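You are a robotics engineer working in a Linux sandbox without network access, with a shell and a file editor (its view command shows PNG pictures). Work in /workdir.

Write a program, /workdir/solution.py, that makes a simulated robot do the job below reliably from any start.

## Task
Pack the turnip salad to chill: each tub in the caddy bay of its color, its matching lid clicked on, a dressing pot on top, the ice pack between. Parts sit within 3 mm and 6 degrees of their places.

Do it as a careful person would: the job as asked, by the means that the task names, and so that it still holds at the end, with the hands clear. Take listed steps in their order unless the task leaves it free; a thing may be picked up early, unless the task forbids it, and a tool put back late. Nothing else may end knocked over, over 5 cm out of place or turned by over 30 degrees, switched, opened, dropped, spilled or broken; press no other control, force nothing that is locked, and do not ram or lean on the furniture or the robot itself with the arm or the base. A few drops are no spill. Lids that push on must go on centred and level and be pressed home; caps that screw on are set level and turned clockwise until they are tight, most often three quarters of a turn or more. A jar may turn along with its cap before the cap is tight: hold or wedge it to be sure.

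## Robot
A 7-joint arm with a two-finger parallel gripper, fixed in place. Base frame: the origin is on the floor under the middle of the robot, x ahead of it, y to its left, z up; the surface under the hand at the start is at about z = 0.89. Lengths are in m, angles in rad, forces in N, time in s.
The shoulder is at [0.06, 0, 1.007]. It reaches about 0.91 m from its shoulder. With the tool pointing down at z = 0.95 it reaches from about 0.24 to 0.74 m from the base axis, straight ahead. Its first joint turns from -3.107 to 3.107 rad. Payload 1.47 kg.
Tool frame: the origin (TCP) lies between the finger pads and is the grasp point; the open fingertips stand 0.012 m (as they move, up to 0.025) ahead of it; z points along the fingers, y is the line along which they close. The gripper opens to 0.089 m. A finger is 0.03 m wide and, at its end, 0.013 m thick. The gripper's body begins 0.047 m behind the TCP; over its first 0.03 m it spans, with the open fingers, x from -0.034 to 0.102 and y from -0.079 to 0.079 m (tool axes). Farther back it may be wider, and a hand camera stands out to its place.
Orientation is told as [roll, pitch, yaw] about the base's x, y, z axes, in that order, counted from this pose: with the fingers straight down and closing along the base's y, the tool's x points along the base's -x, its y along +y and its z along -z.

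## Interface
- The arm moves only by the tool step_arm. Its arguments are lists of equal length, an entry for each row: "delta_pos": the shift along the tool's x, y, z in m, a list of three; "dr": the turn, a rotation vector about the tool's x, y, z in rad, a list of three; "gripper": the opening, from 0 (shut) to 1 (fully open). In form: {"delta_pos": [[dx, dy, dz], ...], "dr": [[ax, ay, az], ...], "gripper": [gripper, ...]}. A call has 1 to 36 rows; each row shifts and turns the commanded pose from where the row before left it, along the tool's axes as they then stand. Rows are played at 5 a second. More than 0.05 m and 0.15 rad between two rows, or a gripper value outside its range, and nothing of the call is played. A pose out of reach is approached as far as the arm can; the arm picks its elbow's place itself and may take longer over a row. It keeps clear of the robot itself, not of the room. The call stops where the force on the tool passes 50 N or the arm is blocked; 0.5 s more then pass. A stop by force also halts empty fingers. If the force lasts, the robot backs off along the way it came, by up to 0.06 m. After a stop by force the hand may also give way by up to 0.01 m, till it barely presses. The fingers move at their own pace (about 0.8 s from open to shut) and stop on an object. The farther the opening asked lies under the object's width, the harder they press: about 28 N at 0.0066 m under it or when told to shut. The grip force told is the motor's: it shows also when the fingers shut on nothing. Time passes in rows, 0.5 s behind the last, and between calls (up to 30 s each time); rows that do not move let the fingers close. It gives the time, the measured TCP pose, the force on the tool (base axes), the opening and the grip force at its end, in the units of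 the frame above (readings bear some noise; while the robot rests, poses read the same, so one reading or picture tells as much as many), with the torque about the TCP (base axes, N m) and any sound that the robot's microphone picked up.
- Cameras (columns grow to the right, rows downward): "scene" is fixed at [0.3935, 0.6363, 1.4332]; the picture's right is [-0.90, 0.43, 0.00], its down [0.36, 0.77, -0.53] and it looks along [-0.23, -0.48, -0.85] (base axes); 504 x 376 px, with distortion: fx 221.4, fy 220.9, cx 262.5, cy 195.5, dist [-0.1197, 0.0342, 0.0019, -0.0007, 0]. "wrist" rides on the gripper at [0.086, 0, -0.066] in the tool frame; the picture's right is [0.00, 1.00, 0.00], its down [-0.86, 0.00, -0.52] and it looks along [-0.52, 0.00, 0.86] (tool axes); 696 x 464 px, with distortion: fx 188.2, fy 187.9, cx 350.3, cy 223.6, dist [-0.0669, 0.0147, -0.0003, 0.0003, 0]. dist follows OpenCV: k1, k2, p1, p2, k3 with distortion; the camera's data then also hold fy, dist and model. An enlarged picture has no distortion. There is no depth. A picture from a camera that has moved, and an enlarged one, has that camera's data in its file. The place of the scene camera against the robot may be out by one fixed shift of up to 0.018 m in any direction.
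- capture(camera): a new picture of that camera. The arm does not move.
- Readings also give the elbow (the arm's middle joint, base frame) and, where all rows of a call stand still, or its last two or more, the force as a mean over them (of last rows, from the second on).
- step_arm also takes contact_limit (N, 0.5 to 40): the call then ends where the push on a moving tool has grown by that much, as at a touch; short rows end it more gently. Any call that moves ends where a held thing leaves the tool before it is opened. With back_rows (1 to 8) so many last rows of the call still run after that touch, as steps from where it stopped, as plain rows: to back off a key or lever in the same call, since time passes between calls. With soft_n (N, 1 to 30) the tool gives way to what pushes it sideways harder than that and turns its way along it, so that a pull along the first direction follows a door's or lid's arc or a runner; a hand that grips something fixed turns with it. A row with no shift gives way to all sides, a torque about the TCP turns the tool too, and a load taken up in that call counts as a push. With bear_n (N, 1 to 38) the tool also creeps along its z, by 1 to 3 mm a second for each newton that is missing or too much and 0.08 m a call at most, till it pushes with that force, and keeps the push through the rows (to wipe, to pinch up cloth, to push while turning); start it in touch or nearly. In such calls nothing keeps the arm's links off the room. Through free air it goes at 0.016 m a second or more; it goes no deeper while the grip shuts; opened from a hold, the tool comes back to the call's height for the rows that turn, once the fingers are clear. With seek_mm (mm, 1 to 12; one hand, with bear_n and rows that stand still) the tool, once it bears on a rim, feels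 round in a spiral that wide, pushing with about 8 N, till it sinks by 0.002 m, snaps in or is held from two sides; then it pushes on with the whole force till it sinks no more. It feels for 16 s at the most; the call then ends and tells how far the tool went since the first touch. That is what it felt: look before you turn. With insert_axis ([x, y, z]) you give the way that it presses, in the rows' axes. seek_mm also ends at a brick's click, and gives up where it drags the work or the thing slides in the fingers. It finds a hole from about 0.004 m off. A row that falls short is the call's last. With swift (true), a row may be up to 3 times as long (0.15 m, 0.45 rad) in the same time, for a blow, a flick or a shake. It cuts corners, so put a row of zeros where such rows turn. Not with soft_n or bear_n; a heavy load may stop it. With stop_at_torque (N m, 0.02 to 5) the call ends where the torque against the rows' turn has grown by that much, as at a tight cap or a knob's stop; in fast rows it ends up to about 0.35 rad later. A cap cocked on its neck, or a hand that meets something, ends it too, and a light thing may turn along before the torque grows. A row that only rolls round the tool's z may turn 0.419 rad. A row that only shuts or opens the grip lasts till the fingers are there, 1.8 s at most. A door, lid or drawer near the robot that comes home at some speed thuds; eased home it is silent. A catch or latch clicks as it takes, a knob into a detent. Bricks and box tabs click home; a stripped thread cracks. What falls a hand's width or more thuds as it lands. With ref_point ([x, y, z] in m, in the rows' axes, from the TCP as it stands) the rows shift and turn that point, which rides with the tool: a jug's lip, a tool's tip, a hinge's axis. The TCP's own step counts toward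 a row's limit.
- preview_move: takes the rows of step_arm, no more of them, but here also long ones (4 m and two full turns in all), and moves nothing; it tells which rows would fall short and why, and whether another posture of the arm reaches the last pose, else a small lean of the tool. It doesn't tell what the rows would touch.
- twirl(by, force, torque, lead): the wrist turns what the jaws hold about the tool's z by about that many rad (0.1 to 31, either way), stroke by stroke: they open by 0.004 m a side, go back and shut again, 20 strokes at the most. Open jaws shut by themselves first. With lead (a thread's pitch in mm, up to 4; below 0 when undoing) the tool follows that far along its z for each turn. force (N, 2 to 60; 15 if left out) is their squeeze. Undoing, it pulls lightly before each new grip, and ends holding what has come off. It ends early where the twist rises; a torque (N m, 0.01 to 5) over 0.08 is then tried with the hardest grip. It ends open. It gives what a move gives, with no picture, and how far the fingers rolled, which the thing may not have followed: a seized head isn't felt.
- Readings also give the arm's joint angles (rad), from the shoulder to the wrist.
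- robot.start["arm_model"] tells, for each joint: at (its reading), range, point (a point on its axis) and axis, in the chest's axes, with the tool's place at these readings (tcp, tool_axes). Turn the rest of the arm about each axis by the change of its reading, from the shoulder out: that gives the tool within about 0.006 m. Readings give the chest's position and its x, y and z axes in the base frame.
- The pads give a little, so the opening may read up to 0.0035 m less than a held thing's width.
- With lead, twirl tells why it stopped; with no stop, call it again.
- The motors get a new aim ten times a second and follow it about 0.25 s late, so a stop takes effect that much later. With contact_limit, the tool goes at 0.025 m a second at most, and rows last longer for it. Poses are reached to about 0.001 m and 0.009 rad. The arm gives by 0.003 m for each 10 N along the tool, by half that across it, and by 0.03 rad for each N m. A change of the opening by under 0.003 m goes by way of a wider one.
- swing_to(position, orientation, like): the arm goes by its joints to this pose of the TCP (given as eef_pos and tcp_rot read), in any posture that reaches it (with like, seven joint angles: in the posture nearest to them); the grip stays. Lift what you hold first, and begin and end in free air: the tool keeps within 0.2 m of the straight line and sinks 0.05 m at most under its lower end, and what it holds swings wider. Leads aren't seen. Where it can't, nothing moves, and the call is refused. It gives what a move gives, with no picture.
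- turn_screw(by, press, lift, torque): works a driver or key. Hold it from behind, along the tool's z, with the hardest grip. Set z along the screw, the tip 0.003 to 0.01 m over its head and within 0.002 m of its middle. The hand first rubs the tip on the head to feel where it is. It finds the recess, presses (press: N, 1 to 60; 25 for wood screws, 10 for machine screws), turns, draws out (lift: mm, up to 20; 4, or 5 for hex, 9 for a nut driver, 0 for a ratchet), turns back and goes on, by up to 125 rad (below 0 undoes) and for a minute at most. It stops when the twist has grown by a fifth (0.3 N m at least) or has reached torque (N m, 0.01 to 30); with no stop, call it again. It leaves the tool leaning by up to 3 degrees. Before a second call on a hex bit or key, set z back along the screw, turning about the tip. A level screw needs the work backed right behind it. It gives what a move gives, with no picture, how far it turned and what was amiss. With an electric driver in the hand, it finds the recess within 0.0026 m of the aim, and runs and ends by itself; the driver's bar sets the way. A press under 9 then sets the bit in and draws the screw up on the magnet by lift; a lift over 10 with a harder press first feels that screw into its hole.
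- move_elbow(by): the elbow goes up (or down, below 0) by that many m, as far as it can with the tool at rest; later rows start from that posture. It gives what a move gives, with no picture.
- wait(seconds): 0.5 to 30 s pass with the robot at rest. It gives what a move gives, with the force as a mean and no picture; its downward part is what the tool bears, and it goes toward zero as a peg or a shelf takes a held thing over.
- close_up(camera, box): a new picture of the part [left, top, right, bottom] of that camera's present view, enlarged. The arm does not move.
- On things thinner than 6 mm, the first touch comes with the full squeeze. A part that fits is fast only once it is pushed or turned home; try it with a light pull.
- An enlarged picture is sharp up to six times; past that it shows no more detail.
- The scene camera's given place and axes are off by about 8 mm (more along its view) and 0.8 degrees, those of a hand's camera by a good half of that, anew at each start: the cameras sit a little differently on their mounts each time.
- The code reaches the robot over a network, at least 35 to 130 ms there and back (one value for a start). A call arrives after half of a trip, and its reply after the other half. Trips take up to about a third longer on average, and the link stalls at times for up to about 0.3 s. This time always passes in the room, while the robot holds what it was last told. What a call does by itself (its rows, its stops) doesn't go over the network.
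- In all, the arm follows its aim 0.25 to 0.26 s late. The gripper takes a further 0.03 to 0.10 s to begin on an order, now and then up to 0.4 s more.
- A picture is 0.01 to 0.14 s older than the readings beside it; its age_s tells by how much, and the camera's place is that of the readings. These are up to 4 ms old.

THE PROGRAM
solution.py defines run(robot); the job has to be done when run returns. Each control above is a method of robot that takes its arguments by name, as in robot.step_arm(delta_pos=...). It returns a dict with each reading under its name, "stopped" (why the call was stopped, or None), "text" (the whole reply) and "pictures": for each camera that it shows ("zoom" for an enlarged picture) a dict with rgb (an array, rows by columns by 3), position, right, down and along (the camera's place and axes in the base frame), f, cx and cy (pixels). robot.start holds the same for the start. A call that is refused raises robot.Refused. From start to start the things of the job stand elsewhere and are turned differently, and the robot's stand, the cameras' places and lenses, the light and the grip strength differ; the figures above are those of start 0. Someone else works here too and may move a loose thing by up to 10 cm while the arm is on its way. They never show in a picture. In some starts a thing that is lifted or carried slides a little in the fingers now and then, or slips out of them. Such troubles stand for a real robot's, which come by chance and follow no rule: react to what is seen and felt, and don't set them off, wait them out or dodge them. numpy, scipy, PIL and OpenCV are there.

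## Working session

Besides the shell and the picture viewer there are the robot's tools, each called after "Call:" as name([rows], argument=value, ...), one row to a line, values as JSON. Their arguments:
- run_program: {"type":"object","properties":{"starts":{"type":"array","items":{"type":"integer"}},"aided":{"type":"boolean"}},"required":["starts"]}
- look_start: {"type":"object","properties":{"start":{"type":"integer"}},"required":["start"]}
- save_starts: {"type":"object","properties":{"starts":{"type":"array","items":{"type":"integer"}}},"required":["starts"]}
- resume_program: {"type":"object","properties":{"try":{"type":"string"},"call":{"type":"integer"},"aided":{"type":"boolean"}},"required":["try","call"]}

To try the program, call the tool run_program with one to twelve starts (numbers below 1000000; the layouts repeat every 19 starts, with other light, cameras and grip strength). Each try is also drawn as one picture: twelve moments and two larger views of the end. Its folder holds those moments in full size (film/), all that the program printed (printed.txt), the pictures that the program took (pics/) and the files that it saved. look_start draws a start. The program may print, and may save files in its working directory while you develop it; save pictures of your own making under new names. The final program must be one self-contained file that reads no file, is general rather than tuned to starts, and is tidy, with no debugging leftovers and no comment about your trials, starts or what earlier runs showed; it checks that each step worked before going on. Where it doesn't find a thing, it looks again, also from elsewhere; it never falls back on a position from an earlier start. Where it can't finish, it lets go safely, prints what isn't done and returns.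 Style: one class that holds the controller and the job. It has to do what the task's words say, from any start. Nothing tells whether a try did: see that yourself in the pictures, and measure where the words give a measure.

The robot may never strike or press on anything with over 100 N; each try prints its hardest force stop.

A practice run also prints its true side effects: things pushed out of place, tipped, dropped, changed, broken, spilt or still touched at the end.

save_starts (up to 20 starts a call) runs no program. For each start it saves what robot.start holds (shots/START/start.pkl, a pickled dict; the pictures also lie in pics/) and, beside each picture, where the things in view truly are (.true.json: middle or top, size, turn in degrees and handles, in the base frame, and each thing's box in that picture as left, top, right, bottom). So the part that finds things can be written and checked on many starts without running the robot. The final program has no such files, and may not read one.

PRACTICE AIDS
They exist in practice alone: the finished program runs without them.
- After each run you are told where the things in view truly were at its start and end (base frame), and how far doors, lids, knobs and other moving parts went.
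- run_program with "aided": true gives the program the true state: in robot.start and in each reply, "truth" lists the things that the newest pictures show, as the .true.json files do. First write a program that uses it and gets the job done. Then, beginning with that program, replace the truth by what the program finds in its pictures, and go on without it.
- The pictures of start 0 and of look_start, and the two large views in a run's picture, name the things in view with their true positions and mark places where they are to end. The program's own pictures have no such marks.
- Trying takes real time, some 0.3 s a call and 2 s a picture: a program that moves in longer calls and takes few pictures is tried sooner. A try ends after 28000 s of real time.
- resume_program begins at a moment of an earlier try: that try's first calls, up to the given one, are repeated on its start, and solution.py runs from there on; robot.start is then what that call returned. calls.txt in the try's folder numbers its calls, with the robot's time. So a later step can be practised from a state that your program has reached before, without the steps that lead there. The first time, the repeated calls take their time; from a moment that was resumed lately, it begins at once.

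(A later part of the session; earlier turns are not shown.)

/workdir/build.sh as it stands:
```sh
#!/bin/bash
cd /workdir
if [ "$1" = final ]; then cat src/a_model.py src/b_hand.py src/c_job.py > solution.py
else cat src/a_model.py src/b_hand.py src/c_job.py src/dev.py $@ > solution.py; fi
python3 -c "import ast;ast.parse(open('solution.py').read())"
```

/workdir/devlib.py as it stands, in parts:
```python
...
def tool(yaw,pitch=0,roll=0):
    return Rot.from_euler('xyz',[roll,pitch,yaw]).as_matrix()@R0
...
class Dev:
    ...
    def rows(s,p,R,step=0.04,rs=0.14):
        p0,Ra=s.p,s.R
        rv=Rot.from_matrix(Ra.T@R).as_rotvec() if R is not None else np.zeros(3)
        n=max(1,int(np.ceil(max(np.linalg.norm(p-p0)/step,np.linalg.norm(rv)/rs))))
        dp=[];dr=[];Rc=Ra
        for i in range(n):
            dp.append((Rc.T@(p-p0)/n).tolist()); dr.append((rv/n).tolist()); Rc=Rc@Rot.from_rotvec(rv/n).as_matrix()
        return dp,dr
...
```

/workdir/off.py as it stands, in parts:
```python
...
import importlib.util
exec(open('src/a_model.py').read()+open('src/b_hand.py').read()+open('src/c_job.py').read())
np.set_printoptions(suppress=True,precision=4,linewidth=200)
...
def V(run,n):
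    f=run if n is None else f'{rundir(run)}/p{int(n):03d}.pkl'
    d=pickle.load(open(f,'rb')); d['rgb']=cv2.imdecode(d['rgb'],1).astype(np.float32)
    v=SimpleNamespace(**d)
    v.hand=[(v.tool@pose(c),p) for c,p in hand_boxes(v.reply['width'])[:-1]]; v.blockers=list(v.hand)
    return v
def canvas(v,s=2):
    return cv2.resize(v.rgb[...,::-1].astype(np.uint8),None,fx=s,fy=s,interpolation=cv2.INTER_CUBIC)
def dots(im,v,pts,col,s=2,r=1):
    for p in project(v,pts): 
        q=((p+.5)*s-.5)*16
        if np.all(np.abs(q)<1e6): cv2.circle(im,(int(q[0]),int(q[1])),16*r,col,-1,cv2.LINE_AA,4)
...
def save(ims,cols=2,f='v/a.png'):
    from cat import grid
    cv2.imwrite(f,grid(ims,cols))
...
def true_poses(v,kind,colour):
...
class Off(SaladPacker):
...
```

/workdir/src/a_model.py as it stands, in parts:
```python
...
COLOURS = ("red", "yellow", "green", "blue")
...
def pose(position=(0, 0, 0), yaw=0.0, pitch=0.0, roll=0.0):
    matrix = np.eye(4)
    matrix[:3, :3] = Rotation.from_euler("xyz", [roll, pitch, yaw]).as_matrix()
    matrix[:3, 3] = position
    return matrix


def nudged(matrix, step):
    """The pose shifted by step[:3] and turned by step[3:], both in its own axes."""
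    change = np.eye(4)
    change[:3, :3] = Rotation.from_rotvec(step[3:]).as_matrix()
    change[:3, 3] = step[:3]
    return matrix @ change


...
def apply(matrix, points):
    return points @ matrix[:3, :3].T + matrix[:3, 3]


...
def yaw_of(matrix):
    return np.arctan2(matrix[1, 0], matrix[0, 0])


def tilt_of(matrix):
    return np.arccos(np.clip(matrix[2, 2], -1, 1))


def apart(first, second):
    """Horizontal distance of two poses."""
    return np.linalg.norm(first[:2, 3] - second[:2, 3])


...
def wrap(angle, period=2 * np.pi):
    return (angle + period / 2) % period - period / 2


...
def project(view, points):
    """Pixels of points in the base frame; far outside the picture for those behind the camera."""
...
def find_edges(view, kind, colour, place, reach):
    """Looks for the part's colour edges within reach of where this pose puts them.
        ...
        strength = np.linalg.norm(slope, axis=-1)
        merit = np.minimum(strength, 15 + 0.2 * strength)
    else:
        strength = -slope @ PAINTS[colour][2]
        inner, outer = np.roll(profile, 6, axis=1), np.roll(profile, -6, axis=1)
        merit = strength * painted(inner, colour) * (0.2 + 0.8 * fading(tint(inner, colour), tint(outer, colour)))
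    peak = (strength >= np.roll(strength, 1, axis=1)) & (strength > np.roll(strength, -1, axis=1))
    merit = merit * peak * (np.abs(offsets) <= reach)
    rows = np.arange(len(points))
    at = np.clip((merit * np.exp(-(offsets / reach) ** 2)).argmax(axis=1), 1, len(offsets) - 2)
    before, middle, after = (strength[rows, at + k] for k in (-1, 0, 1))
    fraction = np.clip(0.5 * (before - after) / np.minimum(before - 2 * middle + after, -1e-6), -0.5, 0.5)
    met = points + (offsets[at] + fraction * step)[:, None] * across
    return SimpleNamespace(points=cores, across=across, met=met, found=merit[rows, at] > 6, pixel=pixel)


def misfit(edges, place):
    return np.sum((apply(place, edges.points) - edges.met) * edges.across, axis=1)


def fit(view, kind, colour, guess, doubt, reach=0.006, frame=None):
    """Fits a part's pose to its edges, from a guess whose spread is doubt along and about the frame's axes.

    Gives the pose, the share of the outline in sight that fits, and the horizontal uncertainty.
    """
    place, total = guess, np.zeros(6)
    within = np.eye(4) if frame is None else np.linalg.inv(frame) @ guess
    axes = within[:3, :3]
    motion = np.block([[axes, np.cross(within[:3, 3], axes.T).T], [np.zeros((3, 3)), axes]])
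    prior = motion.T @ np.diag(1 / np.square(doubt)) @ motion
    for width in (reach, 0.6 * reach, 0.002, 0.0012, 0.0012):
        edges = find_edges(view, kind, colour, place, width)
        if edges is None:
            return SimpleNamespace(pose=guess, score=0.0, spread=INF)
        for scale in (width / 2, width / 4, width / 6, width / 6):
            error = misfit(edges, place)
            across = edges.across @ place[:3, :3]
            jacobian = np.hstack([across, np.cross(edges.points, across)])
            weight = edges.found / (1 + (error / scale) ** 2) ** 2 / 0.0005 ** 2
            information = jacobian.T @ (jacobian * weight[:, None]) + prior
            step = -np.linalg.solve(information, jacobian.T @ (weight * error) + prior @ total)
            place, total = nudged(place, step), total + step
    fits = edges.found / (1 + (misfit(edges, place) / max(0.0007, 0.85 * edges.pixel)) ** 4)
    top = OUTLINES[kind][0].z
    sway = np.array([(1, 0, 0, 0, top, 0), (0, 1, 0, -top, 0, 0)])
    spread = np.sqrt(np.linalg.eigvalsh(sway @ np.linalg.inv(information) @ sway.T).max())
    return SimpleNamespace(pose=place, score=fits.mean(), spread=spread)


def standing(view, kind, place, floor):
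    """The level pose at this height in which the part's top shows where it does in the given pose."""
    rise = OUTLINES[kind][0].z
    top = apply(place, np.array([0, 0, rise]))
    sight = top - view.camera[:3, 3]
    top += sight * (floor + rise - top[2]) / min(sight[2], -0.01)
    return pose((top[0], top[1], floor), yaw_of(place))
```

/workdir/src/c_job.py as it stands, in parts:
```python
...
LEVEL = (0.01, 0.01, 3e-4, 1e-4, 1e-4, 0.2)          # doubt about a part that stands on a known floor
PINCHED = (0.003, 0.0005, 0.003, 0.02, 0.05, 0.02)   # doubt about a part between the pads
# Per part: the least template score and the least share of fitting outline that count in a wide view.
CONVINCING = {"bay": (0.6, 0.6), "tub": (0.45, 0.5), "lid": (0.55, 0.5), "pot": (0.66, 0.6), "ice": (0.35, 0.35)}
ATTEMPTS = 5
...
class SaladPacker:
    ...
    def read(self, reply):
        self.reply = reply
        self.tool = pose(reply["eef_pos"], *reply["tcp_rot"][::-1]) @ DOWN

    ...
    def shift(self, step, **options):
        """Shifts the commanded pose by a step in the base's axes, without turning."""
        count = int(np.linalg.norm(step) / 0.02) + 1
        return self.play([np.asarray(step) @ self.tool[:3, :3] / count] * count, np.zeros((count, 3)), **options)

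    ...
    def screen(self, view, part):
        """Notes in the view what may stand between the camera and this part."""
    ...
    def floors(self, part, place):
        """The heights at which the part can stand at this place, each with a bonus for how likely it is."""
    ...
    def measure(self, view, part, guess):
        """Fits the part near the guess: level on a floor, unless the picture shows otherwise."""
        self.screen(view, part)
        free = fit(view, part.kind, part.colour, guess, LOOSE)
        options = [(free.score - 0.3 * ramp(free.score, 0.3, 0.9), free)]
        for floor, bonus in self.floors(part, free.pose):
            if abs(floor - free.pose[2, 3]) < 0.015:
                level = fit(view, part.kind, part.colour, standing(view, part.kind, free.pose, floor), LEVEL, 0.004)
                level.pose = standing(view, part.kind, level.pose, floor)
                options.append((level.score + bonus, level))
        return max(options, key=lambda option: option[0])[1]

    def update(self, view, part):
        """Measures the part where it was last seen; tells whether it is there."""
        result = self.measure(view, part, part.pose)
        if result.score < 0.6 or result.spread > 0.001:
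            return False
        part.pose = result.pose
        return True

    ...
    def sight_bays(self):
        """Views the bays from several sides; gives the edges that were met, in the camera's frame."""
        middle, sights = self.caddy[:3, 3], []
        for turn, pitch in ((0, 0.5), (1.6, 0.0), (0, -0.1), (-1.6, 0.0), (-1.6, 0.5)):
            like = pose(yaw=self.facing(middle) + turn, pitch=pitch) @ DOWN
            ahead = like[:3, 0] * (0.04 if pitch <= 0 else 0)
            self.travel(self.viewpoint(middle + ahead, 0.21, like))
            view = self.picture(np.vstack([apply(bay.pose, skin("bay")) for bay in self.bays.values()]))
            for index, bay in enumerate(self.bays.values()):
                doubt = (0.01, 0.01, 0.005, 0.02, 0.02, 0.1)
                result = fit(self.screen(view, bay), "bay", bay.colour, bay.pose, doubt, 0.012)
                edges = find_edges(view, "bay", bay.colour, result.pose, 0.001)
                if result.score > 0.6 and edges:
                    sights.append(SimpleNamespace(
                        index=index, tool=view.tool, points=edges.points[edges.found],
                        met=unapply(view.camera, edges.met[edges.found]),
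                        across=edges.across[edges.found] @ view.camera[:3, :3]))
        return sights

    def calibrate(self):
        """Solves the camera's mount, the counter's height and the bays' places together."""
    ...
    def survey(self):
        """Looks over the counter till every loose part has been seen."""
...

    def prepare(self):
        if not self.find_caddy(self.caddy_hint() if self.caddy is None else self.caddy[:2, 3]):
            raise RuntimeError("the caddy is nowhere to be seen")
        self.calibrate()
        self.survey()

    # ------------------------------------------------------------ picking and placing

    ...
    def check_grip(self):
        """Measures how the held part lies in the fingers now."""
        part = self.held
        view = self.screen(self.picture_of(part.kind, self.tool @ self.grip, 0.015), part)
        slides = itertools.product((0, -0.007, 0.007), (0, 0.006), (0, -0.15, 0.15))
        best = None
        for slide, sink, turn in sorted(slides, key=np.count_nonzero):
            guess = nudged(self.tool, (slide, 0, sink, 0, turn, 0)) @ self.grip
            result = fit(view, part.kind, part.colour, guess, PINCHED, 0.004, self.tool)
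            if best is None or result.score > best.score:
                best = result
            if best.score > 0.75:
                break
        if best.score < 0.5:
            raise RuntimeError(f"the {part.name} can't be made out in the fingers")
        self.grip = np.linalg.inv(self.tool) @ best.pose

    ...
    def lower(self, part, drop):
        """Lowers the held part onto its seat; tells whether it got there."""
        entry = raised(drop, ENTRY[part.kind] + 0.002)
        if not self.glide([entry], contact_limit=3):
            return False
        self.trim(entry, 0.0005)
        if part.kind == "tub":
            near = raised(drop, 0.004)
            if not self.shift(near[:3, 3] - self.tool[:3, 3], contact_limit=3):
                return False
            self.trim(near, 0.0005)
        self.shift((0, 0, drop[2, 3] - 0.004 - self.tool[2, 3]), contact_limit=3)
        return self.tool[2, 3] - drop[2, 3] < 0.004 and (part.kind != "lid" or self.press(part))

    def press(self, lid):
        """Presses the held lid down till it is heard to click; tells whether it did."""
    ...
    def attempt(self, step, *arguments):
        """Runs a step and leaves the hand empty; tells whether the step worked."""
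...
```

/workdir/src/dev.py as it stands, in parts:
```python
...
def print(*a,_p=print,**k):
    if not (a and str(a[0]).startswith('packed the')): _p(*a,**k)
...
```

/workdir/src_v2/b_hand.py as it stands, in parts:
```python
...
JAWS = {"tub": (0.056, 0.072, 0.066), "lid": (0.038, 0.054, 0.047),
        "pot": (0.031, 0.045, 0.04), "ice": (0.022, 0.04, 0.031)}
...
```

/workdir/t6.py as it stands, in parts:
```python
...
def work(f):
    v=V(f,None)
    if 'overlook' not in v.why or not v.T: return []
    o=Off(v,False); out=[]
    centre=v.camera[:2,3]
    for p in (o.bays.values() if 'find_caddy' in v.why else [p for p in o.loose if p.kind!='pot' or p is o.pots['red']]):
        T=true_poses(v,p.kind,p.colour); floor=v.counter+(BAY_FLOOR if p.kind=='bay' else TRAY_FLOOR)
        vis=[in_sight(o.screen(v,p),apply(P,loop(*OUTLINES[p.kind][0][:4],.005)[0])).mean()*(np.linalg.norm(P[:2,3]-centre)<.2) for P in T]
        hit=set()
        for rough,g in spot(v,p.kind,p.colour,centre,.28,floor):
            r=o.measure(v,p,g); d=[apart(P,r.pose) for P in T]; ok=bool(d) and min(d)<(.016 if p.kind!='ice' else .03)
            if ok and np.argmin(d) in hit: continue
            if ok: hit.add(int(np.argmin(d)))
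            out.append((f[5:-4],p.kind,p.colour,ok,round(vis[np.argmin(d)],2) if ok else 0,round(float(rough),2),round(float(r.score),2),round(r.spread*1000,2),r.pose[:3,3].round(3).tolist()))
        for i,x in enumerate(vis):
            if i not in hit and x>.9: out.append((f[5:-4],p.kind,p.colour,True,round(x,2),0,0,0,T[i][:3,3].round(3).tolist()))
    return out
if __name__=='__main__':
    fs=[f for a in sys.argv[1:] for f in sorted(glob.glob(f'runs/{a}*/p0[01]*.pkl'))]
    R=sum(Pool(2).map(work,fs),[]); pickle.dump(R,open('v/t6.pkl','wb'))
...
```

```bash
cd /workdir; grep -h "grip ice" runs/014*/log.txt | cut -c1-150; cat > t10.py <<'E'
from off import *
ims=[]
for a in sys.argv[1:]:
    run,n=a.split(':')
    v=V(run,int(n)); o=Off(v); p=o.held; o.screen(v,p)
    T=min(true_poses(v,p.kind,p.colour),key=lambda P:apart(P,v.tool)); G=v.tool@v.grip
    if abs(wrap(yaw_of(T)-yaw_of(G)))>1.5: T=T@pose(yaw=np.pi)
    T[:3,:3]=G[:3,:3]
    e=find_edges(v,p.kind,p.colour,T,0.002); m=misfit(e,T)*1000
    for lo,hi in ((-.09,-.07),(-.07,-.05),(-.05,-.03),(-.03,0),(0,.03),(.03,.05),(.05,.07),(.07,.09)):
        for sg in (1,-1):
            k=(e.points[:,0]>=lo)&(e.points[:,0]<hi)&e.found&(e.points[:,1]*sg>0)
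            if k.any(): print(f'x{lo} y{sg} z{np.median(e.points[k,2]):.3f} n{k.sum()} {np.median(m[k]):.2f}',end=' | ')
    print()
    im=canvas(v,1); dots(im,v,e.met[e.found],(255,0,255),1); dots(im,v,apply(T,e.points),(0,0,0),1); ims.append(im)
save(ims,2)
E
grep -h "grip ice" runs/013_start12/printed.txt runs/012*/printed.txt | cut -c1-150;  python3 t10.py 014_start1:75 013_start12:80 014_start7:$(grep "grip ice" runs/014_start7/log.txt | sed 's/ *p\([0-9]*\).*/\1/' | head -1)
```

```text
  p75 grip ice pack d [-1.1  0.1  7.4] [-0.   0.1 -0. ] pitch -0.0 err [ 0.4 -0.6 -3.2] yaw 0.0 truetilt 1
  p75 grip ice pack d [ 0.3 -0.4 -0.5] [ 0.1  0.4 -0.1] pitch -0.0 err [-0.4  0.1  1.1] yaw -0.4 truetilt 0
  p80 grip ice pack d [ 1.5 -0.5 -1.5] [0.1 0.9 0. ] pitch 0.0 err [-0.8  0.1  1.8] yaw 0.0 truetilt 0
  p99 grip ice pack d [-3.9  0.7 -0.3] [-0.3  1.3  0. ] pitch 0.0 err [ 4.1 -4.5 -0.9] yaw 0.3 truetilt 0
  p100 grip ice pack d [ 0.1  0.1 -0.2] [-0.1  0.1 -0.1] pitch -0.02 err [ 4.2 -4.4  0.1] yaw 0.2 truetilt 2
  p101 grip ice pack d [ 5.  -0.1 -1.1] [ 0.  -1.   0.1] pitch -0.02 err [0.1 0.1 0.4] yaw 0.1 truetilt 1
x-0.09 y1 z0.080 n8 -0.28 | x-0.09 y-1 z0.080 n8 0.01 | x-0.07 y1 z0.080 n8 -0.21 | x-0.07 y-1 z0.080 n8 0.22 | x-0.05 y1 z0.080 n8 -0.21 | x-0.05 y-1 z0.080 n8 0.35 | x-0.03 y1 z0.080 n4 0.09 | x-0.03 y-1 z0.080 n4 0.30 | x0 y1 z0.080 n7 -0.35 | x0 y-1 z0.080 n7 0.19 | x0.03 y1 z0.080 n8 -0.41 | x0.03 y-1 z0.080 n8 0.27 | x0.05 y1 z0.080 n8 -0.40 | x0.05 y-1 z0.080 n8 0.19 | x0.07 y1 z0.080 n8 0.21 | x0.07 y-1 z0.080 n8 0.33 | 
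x-0.09 y1 z0.080 n8 -0.54 | x-0.09 y-1 z0.080 n8 -0.30 | x-0.07 y1 z0.080 n8 -0.35 | x-0.07 y-1 z0.080 n8 0.10 | x-0.05 y1 z0.080 n8 -0.27 | x-0.05 y-1 z0.080 n8 0.14 | x-0.03 y1 z0.080 n3 -0.06 | x-0.03 y-1 z0.080 n2 0.24 | x0 y1 z0.080 n8 -0.33 | x0 y-1 z0.080 n8 -0.02 | x0.03 y1 z0.080 n8 -0.34 | x0.03 y-1 z0.080 n8 -0.13 | x0.05 y1 z0.080 n8 -0.30 | x0.05 y-1 z0.080 n8 -0.22 | x0.07 y1 z0.080 n8 0.36 | x0.07 y-1 z0.080 n8 0.25 | 
x-0.09 y1 z0.080 n8 -0.13 | x-0.09 y-1 z0.080 n8 -0.34 | x-0.07 y1 z0.080 n8 0.06 | x-0.07 y-1 z0.080 n8 -0.26 | x-0.05 y1 z0.080 n8 0.14 | x-0.05 y-1 z0.080 n8 -0.08 | x-0.03 y1 z0.080 n9 -1.63 | x-0.03 y-1 z0.080 n6 1.74 | x0 y1 z0.080 n7 -0.16 | x0 y-1 z0.080 n7 0.05 | x0.03 y1 z0.080 n8 -0.09 | x0.03 y-1 z0.080 n8 -0.16 | x0.05 y1 z0.080 n8 -0.09 | x0.05 y-1 z0.080 n8 -0.28 | x0.07 y1 z0.080 n8 -0.01 | x0.07 y-1 z0.080 n8 -0.16 | 
```

View /workdir/v/a.png

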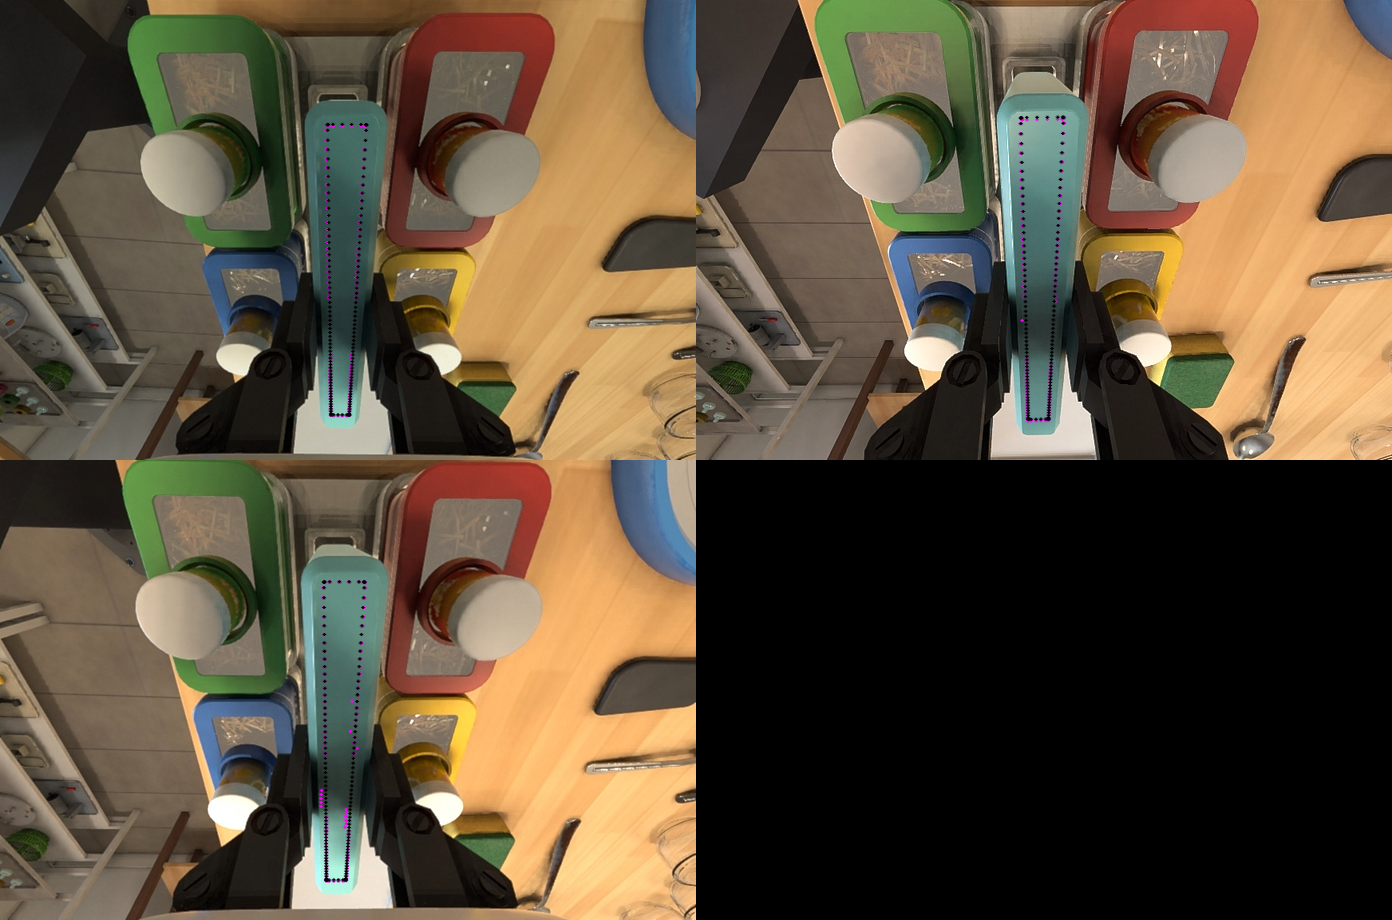

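```bash
cd /workdir; python3 - <<'E'
s=open('src/a_model.py').read()
s=s.replace('''    return SimpleNamespace(points=cores, across=across, met=met, found=merit[rows, at] > 6, pixel=pixel)
''','''    return SimpleNamespace(points=cores, across=across, met=met, found=merit[index, at] > 6, pixel=pixel,
                           sides=np.rint(np.arctan2(rows[:, 4], rows[:, 3]) / (np.pi / 2)).astype(int) % 4)
''')
s=s.replace("    rows = np.arange(len(points))\n","    index = np.arange(len(points))\n").replace("(strength[rows, at + k] for k","(strength[index, at + k] for k")
s=s.replace('''    return SimpleNamespace(pose=place, score=fits.mean(), spread=spread)''','''    score = np.average(fits, weights=1 / np.maximum(np.bincount(edges.sides), 16)[edges.sides])
    return SimpleNamespace(pose=place, score=score, spread=spread)''')
s=s.replace("Gives the pose, the share of the outline in sight that fits, and the horizontal uncertainty.","Gives the pose, the share of the outline in sight that fits (short sides count about as much as\n    long ones), and the horizontal uncertainty.")
open('src/a_model.py','w').write(s)
s=open('src/c_job.py').read()
a=s.index("        slides = itertools.product((0, -0.007"); b=s.index("        if best.score < 0.5:\n            raise RuntimeError(f\"the {part.name} can't be made out in")
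s=s[:a]+'''        best = SimpleNamespace(score=0.0)
        for slide, sink, turn in itertools.product((0, -0.006, 0.006), (0, 0.005, 0.01), (0, -0.15, 0.15)):
            guess = nudged(self.tool, (slide, 0, sink, 0, turn, 0)) @ self.grip
            result = fit(view, part.kind, part.colour, guess, PINCHED, 0.004, self.tool)
            if result.score > best.score + 0.03:
                best = result
            if best.score > 0.97:
                break
'''+s[b:]
open('src/c_job.py','w').write(s)
E
cat > t11.py <<'E'
from off import *
from multiprocessing import Pool
import time
def work(f):
    v=V(f,None)
    if 'check_grip' not in v.why or not v.T: return []
    o=Off(v); p=o.held; o.picture_of=lambda *a: v; rng=np.random.default_rng(v.n); out=[]
    T=min(true_poses(v,p.kind,p.colour),key=lambda P:apart(P,v.tool)); h={'tub':0.026,'lid':0.0103,'pot':0.019,'ice':0.043}[p.kind]
    tc=apply(T,np.array([0,0,h])); base=None
    for k in range(3):
        d=np.zeros(6) if k==0 else np.array([rng.uniform(-.008,.008),0,rng.uniform(-.009,0),0,rng.uniform(-.2,.2),0])
        o.grip=nudged(np.eye(4),d)@(v.grip if base is None else base); t=time.time()
        try: o.check_grip()
        except RuntimeError: out.append((f[5:-4],p.kind,k,99,99,0,d.round(3))); continue
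        if k==0: base=o.grip
        e=(apply(v.tool@o.grip,np.array([0,0,h]))-tc)*1000
        out.append((f[5:-4],p.kind,k,round(np.hypot(*e[:2]),1),round(e[2],1),round(np.degrees(tilt_of(v.tool@o.grip)),1),round(time.time()-t,1),d[[0,2,4]].round(3)))
    return out
if __name__=='__main__':
    fs=[f for a in sys.argv[1:] for f in sorted(glob.glob(f'runs/{a}*/p*.pkl'))]
    R=sum(Pool(2).map(work,fs),[])
    for k in JAWS:
        for z in (0,1):
            a=np.abs(np.array([r[3:7] for r in R if r[1]==k and (r[2]>0)==z and r[3]<99]))
            print(k,z,len(a),'median',np.median(a,0),'max',a.max(0))
    for r in R:
        if r[3]>1.3 or abs(r[4])>1.6 or r[5]>1.6: print(*r)
E
time python3 t11.py 014 013_start12 012
```

```text
tub 0 26 median [0.5  0.3  0.3  2.95] max [1.3 1.2 0.9 3.8]
tub 1 52 median [0.5  0.35 0.35 2.8 ] max [1.4 1.2 1.  3.6]
lid 0 22 median [0.35 0.25 0.2  2.95] max [0.8 0.8 4.4 4.2]
lid 1 44 median [0.35 0.25 0.4  2.75] max [0.9 0.7 4.6 4.2]
pot 0 30 median [0.55 0.3  0.55 0.05] max [1.3 0.9 3.5 2.1]
pot 1 60 median [0.5  0.4  0.45 0.2 ] max [ 3.2  3.4 14.5  2.1]
ice 0 6 median [0.3 1.1 0.7 2.1] max [0.8 1.9 1.1 3.3]
ice 1 12 median [1.2  1.25 0.9  2.2 ] max [2.1 2.8 2.2 3.1]
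014_start1/p075 ice 2 1.1 1.7 0.8 2.9 [ 0.003 -0.001  0.101]
014_start7/p075 ice 1 1.6 -1.4 1.0 3.1 [-0.005 -0.008  0.066]
014_start8/p041 lid 0 0.2 0.1 4.4 0.1 [0. 0. 0.]
014_start8/p041 lid 1 0.3 -0.4 4.6 0.1 [ 0.007 -0.002 -0.15 ]
014_start8/p041 lid 2 0.2 -0.1 4.4 0.1 [ 0.005 -0.001 -0.06 ]
013_start12/p080 ice 0 0.8 1.9 0.9 1.8 [0. 0. 0.]
013_start12/p080 ice 1 1.5 2.8 1.4 1.8 [ 0.004 -0.009 -0.185]
012_start0/p019 tub 1 1.4 -0.4 0.6 1.7 [-0.001 -0.001 -0.09 ]
012_start0/p019 tub 2 1.4 -0.4 0.6 1.9 [-0.007 -0.006  0.087]
012_start0/p070 pot 0 1.0 0.1 3.5 0.0 [0. 0. 0.]
012_start0/p070 pot 1 0.9 0.2 3.7 0.1 [-0.002 -0.002 -0.071]
012_start0/p070 pot 2 0.8 0.4 3.5 0.4 [ 0.007 -0.002 -0.017]
012_start0/p072 pot 2 0.9 -1.6 2.2 1.1 [-0.006 -0.003 -0.076]
012_start0/p075 pot 0 0.9 0.5 1.7 0.0 [0. 0. 0.]
012_start0/p075 pot 2 0.8 0.6 1.7 1.1 [ 0.003 -0.001  0.101]
012_start0/p082 pot 1 3.2 3.4 14.5 1.0 [ 0.008 -0.001 -0.113]
012_start0/p099 ice 1 2.0 -1.7 0.9 1.8 [ 0.    -0.004  0.005]
012_start0/p099 ice 2 2.1 -1.8 0.9 1.8 [ 0.008 -0.003  0.027]
012_start0/p100 ice 2 1.6 -0.5 2.2 2.2 [-0.007 -0.     0.039]
012_start0/p101 ice 2 1.3 -1.1 1.7 1.8 [ 0.001 -0.006  0.169]
real	3m57.193s
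user	7m16.214s
sys	0m0.528s
```

```bash
cd /workdir; python3 - <<'E'
s=open('src/c_job.py').read()
s=s.replace("if best.score > 0.97:","if best.score > 0.9:")
s=s.replace('''        self.shift((0, 0, drop[2, 3] - 0.004 - self.tool[2, 3]), contact_limit=3)
        return self.tool[2, 3] - drop[2, 3] < 0.004 and (part.kind != "lid" or self.press(part))
''','''        self.shift((0, 0, drop[2, 3] - 0.006 - self.tool[2, 3]), contact_limit=3)
        if self.tool[2, 3] - drop[2, 3] > (0.007 if part is self.ice else 0.004):
            return False
        return part.kind != "lid" or self.press(part)
''')
open('src/c_job.py','w').write(s)
E
./build.sh; python3 - <<'E'
s=open('/workdir/t6.py').read()
s=s.replace("o=Off(v,False); out=[]","o=Off(v,False); out=[]\n    for c in COLOURS: o.bays[c].pose=(true_poses(v,'bay',c) or [np.eye(4)])[0]").replace("p0[01]*.pkl","p0[012]*.pkl")
open('/workdir/t6.py','w').write(s)
E
time python3 t6.py 013 014 | cut -c1-150
```

```text
bay 59 true rough [0.74 0.8  0.95 1.  ] fit [0.53 0.55 0.67 0.81] | false 78 [1.24 1.29 1.39 1.56]
tub 39 true rough [0.8  0.82 0.93 0.98] fit [0.67 0.72 0.76 0.82] | false 26 [0.77 0.81 0.85 0.89]
lid 35 true rough [0.96 1.   1.   1.  ] fit [0.65 0.67 0.79 0.83] | false 42 [0.82 0.85 0.88 0.94]
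pot 63 true rough [0.72 0.75 0.82 0.84] fit [0.54 0.61 0.87 0.91] | false 281 [1.36 1.38 1.43 1.45]
ice 13 true rough [0.45 0.49 0.61 0.64] fit [0.16 0.25 0.41 0.82] | false 5 [0.63 0.63 0.69 0.78]
weak true
013_start10/p006 ice mint True 1.0 0.45 0.41 0.4 [0.664, 0.218, 0.894]
013_start10/p012 ice mint True 1.0 0.88 0.16 3.6 [0.674, 0.207, 0.874]
014_start10/p008 ice mint True 0.93 0.75 0.31 0.51 [0.698, 0.198, 0.894]
013_start10/p008 ice mint True 0.93 0.74 0.34 0.48 [0.696, 0.197, 0.894]
014_start8/p006 ice mint True 1.0 0.52 0.67 0.28 [0.637, 0.239, 0.894]
013_start7/p001 bay blue True 1.0 0.76 0.53 0.21 [0.508, 0.209, 0.899]
013_start7/p006 bay blue True 1.0 0.74 0.55 0.22 [0.507, 0.21, 0.899]
014_start10/p006 ice mint True 1.0 0.52 0.78 0.29 [0.674, 0.205, 0.894]
013_start7/p019 pot white True 1.0 0.72 0.6 0.29 [0.34, 0.357, 0.894]
014_start7/p000 bay blue True 1.0 0.8 0.53 0.18 [0.508, 0.209, 0.899]
strong false
013_start7/p009 bay blue False 0 0.6 0.96 10.0 [0.528, -0.064, 0.899]
013_start12/p005 bay green False 0 0.57 0.82 0.37 [0.716, 0.213, 0.899]
013_start7/p006 bay green False 0 0.5 0.79 1.86 [0.734, 0.146, 0.899]
013_start7/p007 bay green False 0 0.65 0.59 0.88 [0.797, 0.24, 0.914]
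013_start7/p003 bay green False 0 0.68 0.38 3.39 [0.814, 0.263, 0.899]
013_start12/p000 bay green False 0 0.4 0.59 0.4 [0.238, 0.485, 0.899]
014_start10/p000 bay red False 0 0.44 0.55 0.35 [0.328, 0.447, 0.899]
013_start12/p003 bay green False 0 0.55 0.42 0.61 [0.681, 0.223, 0.899]
real	0m50.554s
user	1m32.805s
sys	0m2.075s
```

```bash
cd /workdir; cat > t12.py <<'E'
from off import *
ims=[]
for a in sys.argv[2:]:
    run,n,name=a.split(':'); name=name.replace('_',' ')
    v=V(run,int(n)); o=Off(v,False); p=o.by[name]; T=min(true_poses(v,p.kind,p.colour),key=lambda P:apart(P,v.camera))
    o.screen(v,p); r=fit(v,p.kind,p.colour,T,LEVEL,0.004); e=find_edges(v,p.kind,p.colour,r.pose,0.0012)
    print(a,round(r.score,2),np.bincount(e.sides),[round(e.found[e.sides==k].mean(),2) for k in np.unique(e.sides)],[round(np.median(np.abs(misfit(e,r.pose))[e.sides==k])*1000,2) for k in np.unique(e.sides)],round(e.pixel*1000,2))
    s=3; im=canvas(v,s); dots(im,v,apply(r.pose,e.points)+0,(0,0,0),s); dots(im,v,e.met[e.found],(255,0,255),s)
    c=project(v,apply(T,np.array([0,0,.03]))).astype(int)*s; h=int(sys.argv[1])
    im=cv2.copyMakeBorder(im,h,h,h,h,cv2.BORDER_CONSTANT)[c[1]:c[1]+2*h,c[0]:c[0]+2*h]; ims.append(im)
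save(ims,3)
E
python3 t12.py 270 013_start10:6:ice_pack 013_start10:12:ice_pack 014_start10:8:ice_pack 014_start8:6:ice_pack 014_start7:0:blue_bay 014_start10:6:ice_pack
```

```text
013_start10:6:ice_pack 0.69 [ 8 63  8 64] [np.float64(1.0), np.float64(1.0), np.float64(0.25), np.float64(0.7)] [np.float64(0.09), np.float64(0.18), np.float64(3.03), np.float64(0.63)] 0.71
013_start10:12:ice_pack 0.63 [ 8 64  8 64] [np.float64(1.0), np.float64(1.0), np.float64(0.88), np.float64(0.33)] [np.float64(0.04), np.float64(0.12), np.float64(0.81), np.float64(2.96)] 0.69
014_start10:8:ice_pack 0.84 [ 8 64  8 63] [np.float64(1.0), np.float64(1.0), np.float64(0.38), np.float64(1.0)] [np.float64(0.05), np.float64(0.35), np.float64(3.05), np.float64(0.09)] 0.71
014_start8:6:ice_pack 0.69 [ 8 63  8 64] [np.float64(1.0), np.float64(1.0), np.float64(0.12), np.float64(0.77)] [np.float64(0.03), np.float64(0.44), np.float64(3.04), np.float64(0.07)] 0.71
014_start7:0:blue_bay 0.53 [20 36 20 36] [np.float64(1.0), np.float64(0.19), np.float64(0.1), np.float64(1.0)] [np.float64(0.08), np.float64(3.62), np.float64(3.62), np.float64(0.06)] 0.95
014_start10:6:ice_pack 0.72 [ 8 63  8 64] [np.float64(1.0), np.float64(1.0), np.float64(0.75), np.float64(0.72)] [np.float64(0.1), np.float64(0.36), np.float64(0.72), np.float64(0.54)] 0.71
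```

View /workdir/v/a.png

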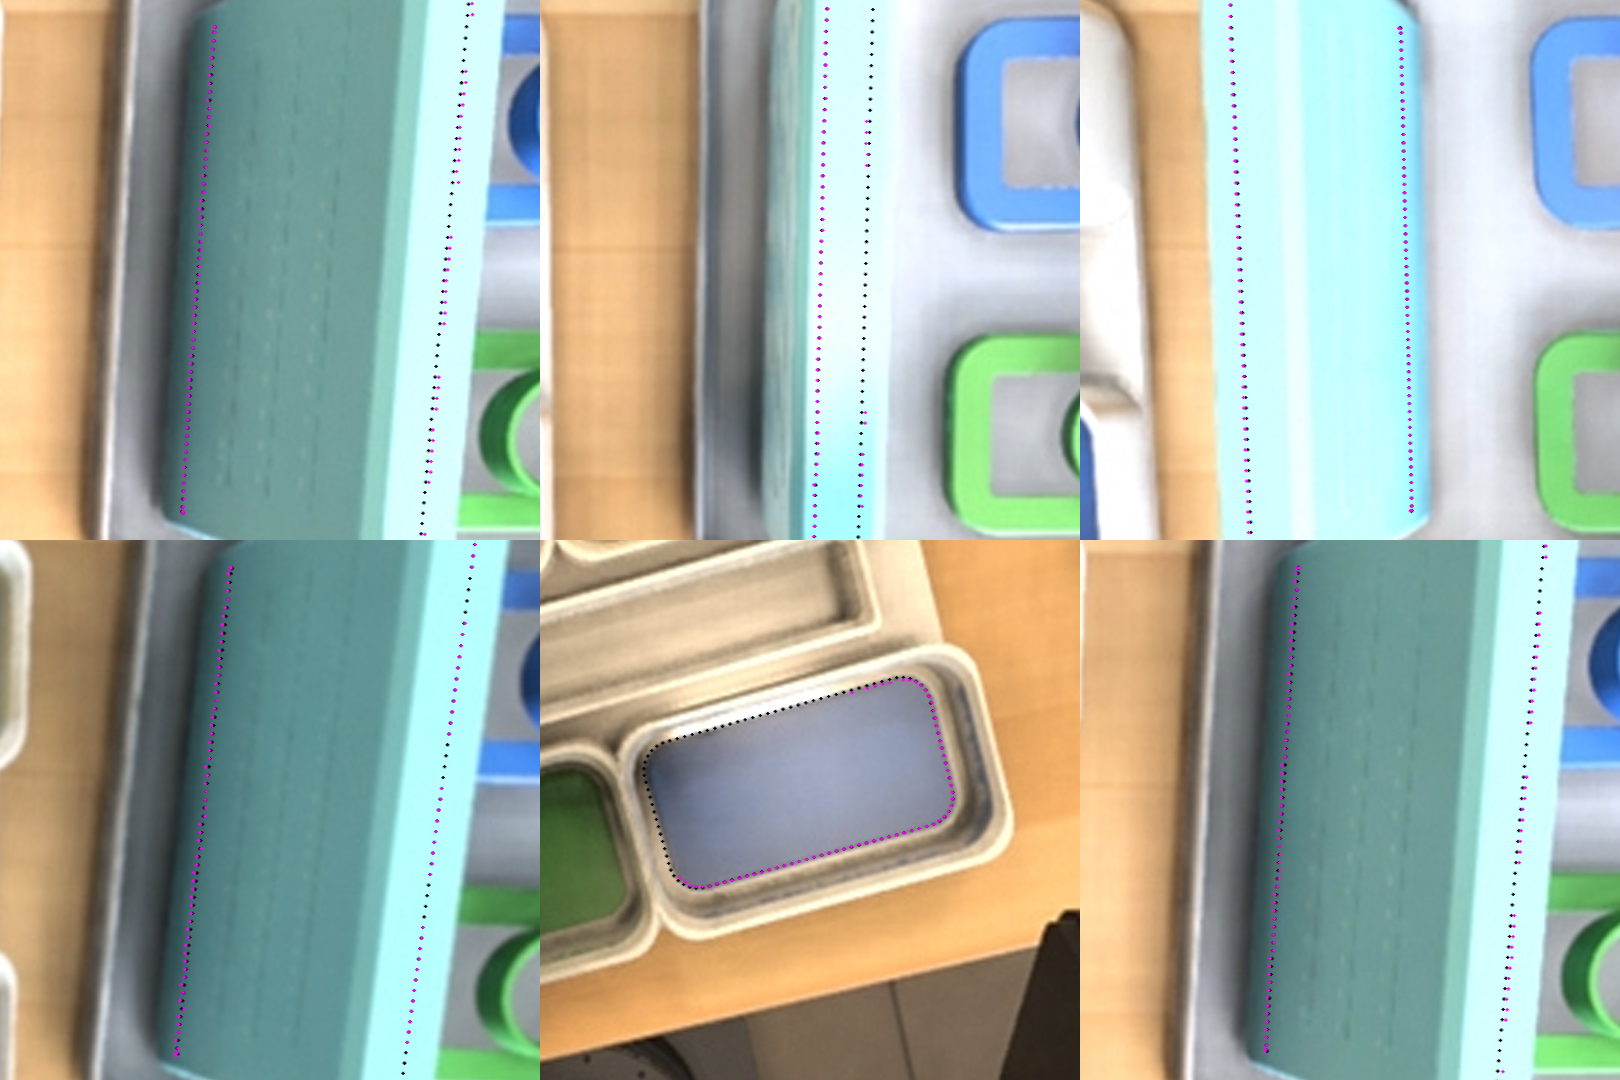

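```bash
cd /workdir; python3 - <<'E'
s=open('src/c_job.py').read()
s=s.replace('''CONVINCING = {"bay": (0.6, 0.6), "tub": (0.45, 0.5), "lid": (0.55, 0.5), "pot": (0.66, 0.6), "ice": (0.35, 0.35)}''',
'''CONVINCING = {"bay": (0.66, 0.4), "tub": (0.45, 0.5), "lid": (0.55, 0.5), "pot": (0.66, 0.5), "ice": (0.35, 0.3)}''')
s=s.replace('''        for floor, bonus in self.floors(part, free.pose):
            if abs(floor - free.pose[2, 3]) < 0.015:
                level = fit(view, part.kind, part.colour, standing(view, part.kind, free.pose, floor), LEVEL, 0.004)
''','''        rough = free.pose if free.score > 0.5 else guess
        for floor, bonus in self.floors(part, rough):
            if abs(floor - rough[2, 3]) < 0.015:
                level = fit(view, part.kind, part.colour, standing(view, part.kind, rough, floor), LEVEL, 0.005)
''')
s=s.replace("if result.score > 0.6 and edges:","if result.score > 0.45 and edges:")
s=s.replace("if result.score < 0.6 or result.spread > 0.001:","if result.score < 0.55 or result.spread > 0.001:")
s=s.replace('''        self.calibrate()
        self.survey()
''','''        self.calibrate()
        self.survey()
        self.attempt(self.locate, self.ice)
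''')
s=s.replace('''    def prepare(self):
''','''    def prepare(self):
        """Finds everything. The ice pack is the tallest thing in the way, so it gets a close look."""
''')
open('src/c_job.py','w').write(s)
E
./build.sh; python3 t6.py 013 014 | cut -c1-150 | head -12
```

```text
bay 59 true rough [0.74 0.8  0.95 1.  ] fit [0.53 0.55 0.67 0.81] | false 78 [1.24 1.3  1.39 1.56]
tub 39 true rough [0.8  0.82 0.93 0.98] fit [0.67 0.72 0.76 0.82] | false 26 [0.7  0.81 0.85 0.89]
lid 35 true rough [0.96 1.   1.   1.  ] fit [0.65 0.67 0.79 0.83] | false 42 [0.79 0.79 0.81 0.85]
pot 63 true rough [0.72 0.75 0.82 0.84] fit [0.5  0.69 0.87 0.92] | false 281 [1.37 1.39 1.43 1.45]
ice 13 true rough [0.45 0.49 0.61 0.64] fit [0.32 0.33 0.6  0.78] | false 5 [0.63 0.63 0.7  0.77]
weak true
013_start10/p006 ice mint True 1.0 0.45 0.41 0.4 [0.664, 0.218, 0.894]
014_start10/p008 ice mint True 0.93 0.75 0.32 0.51 [0.696, 0.196, 0.894]
013_start10/p008 ice mint True 0.93 0.74 0.34 0.47 [0.696, 0.197, 0.894]
014_start8/p006 ice mint True 1.0 0.52 0.67 0.28 [0.637, 0.239, 0.894]
013_start7/p001 bay blue True 1.0 0.76 0.53 0.21 [0.508, 0.209, 0.899]
013_start7/p006 bay blue True 1.0 0.74 0.55 0.22 [0.507, 0.21, 0.899]
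```

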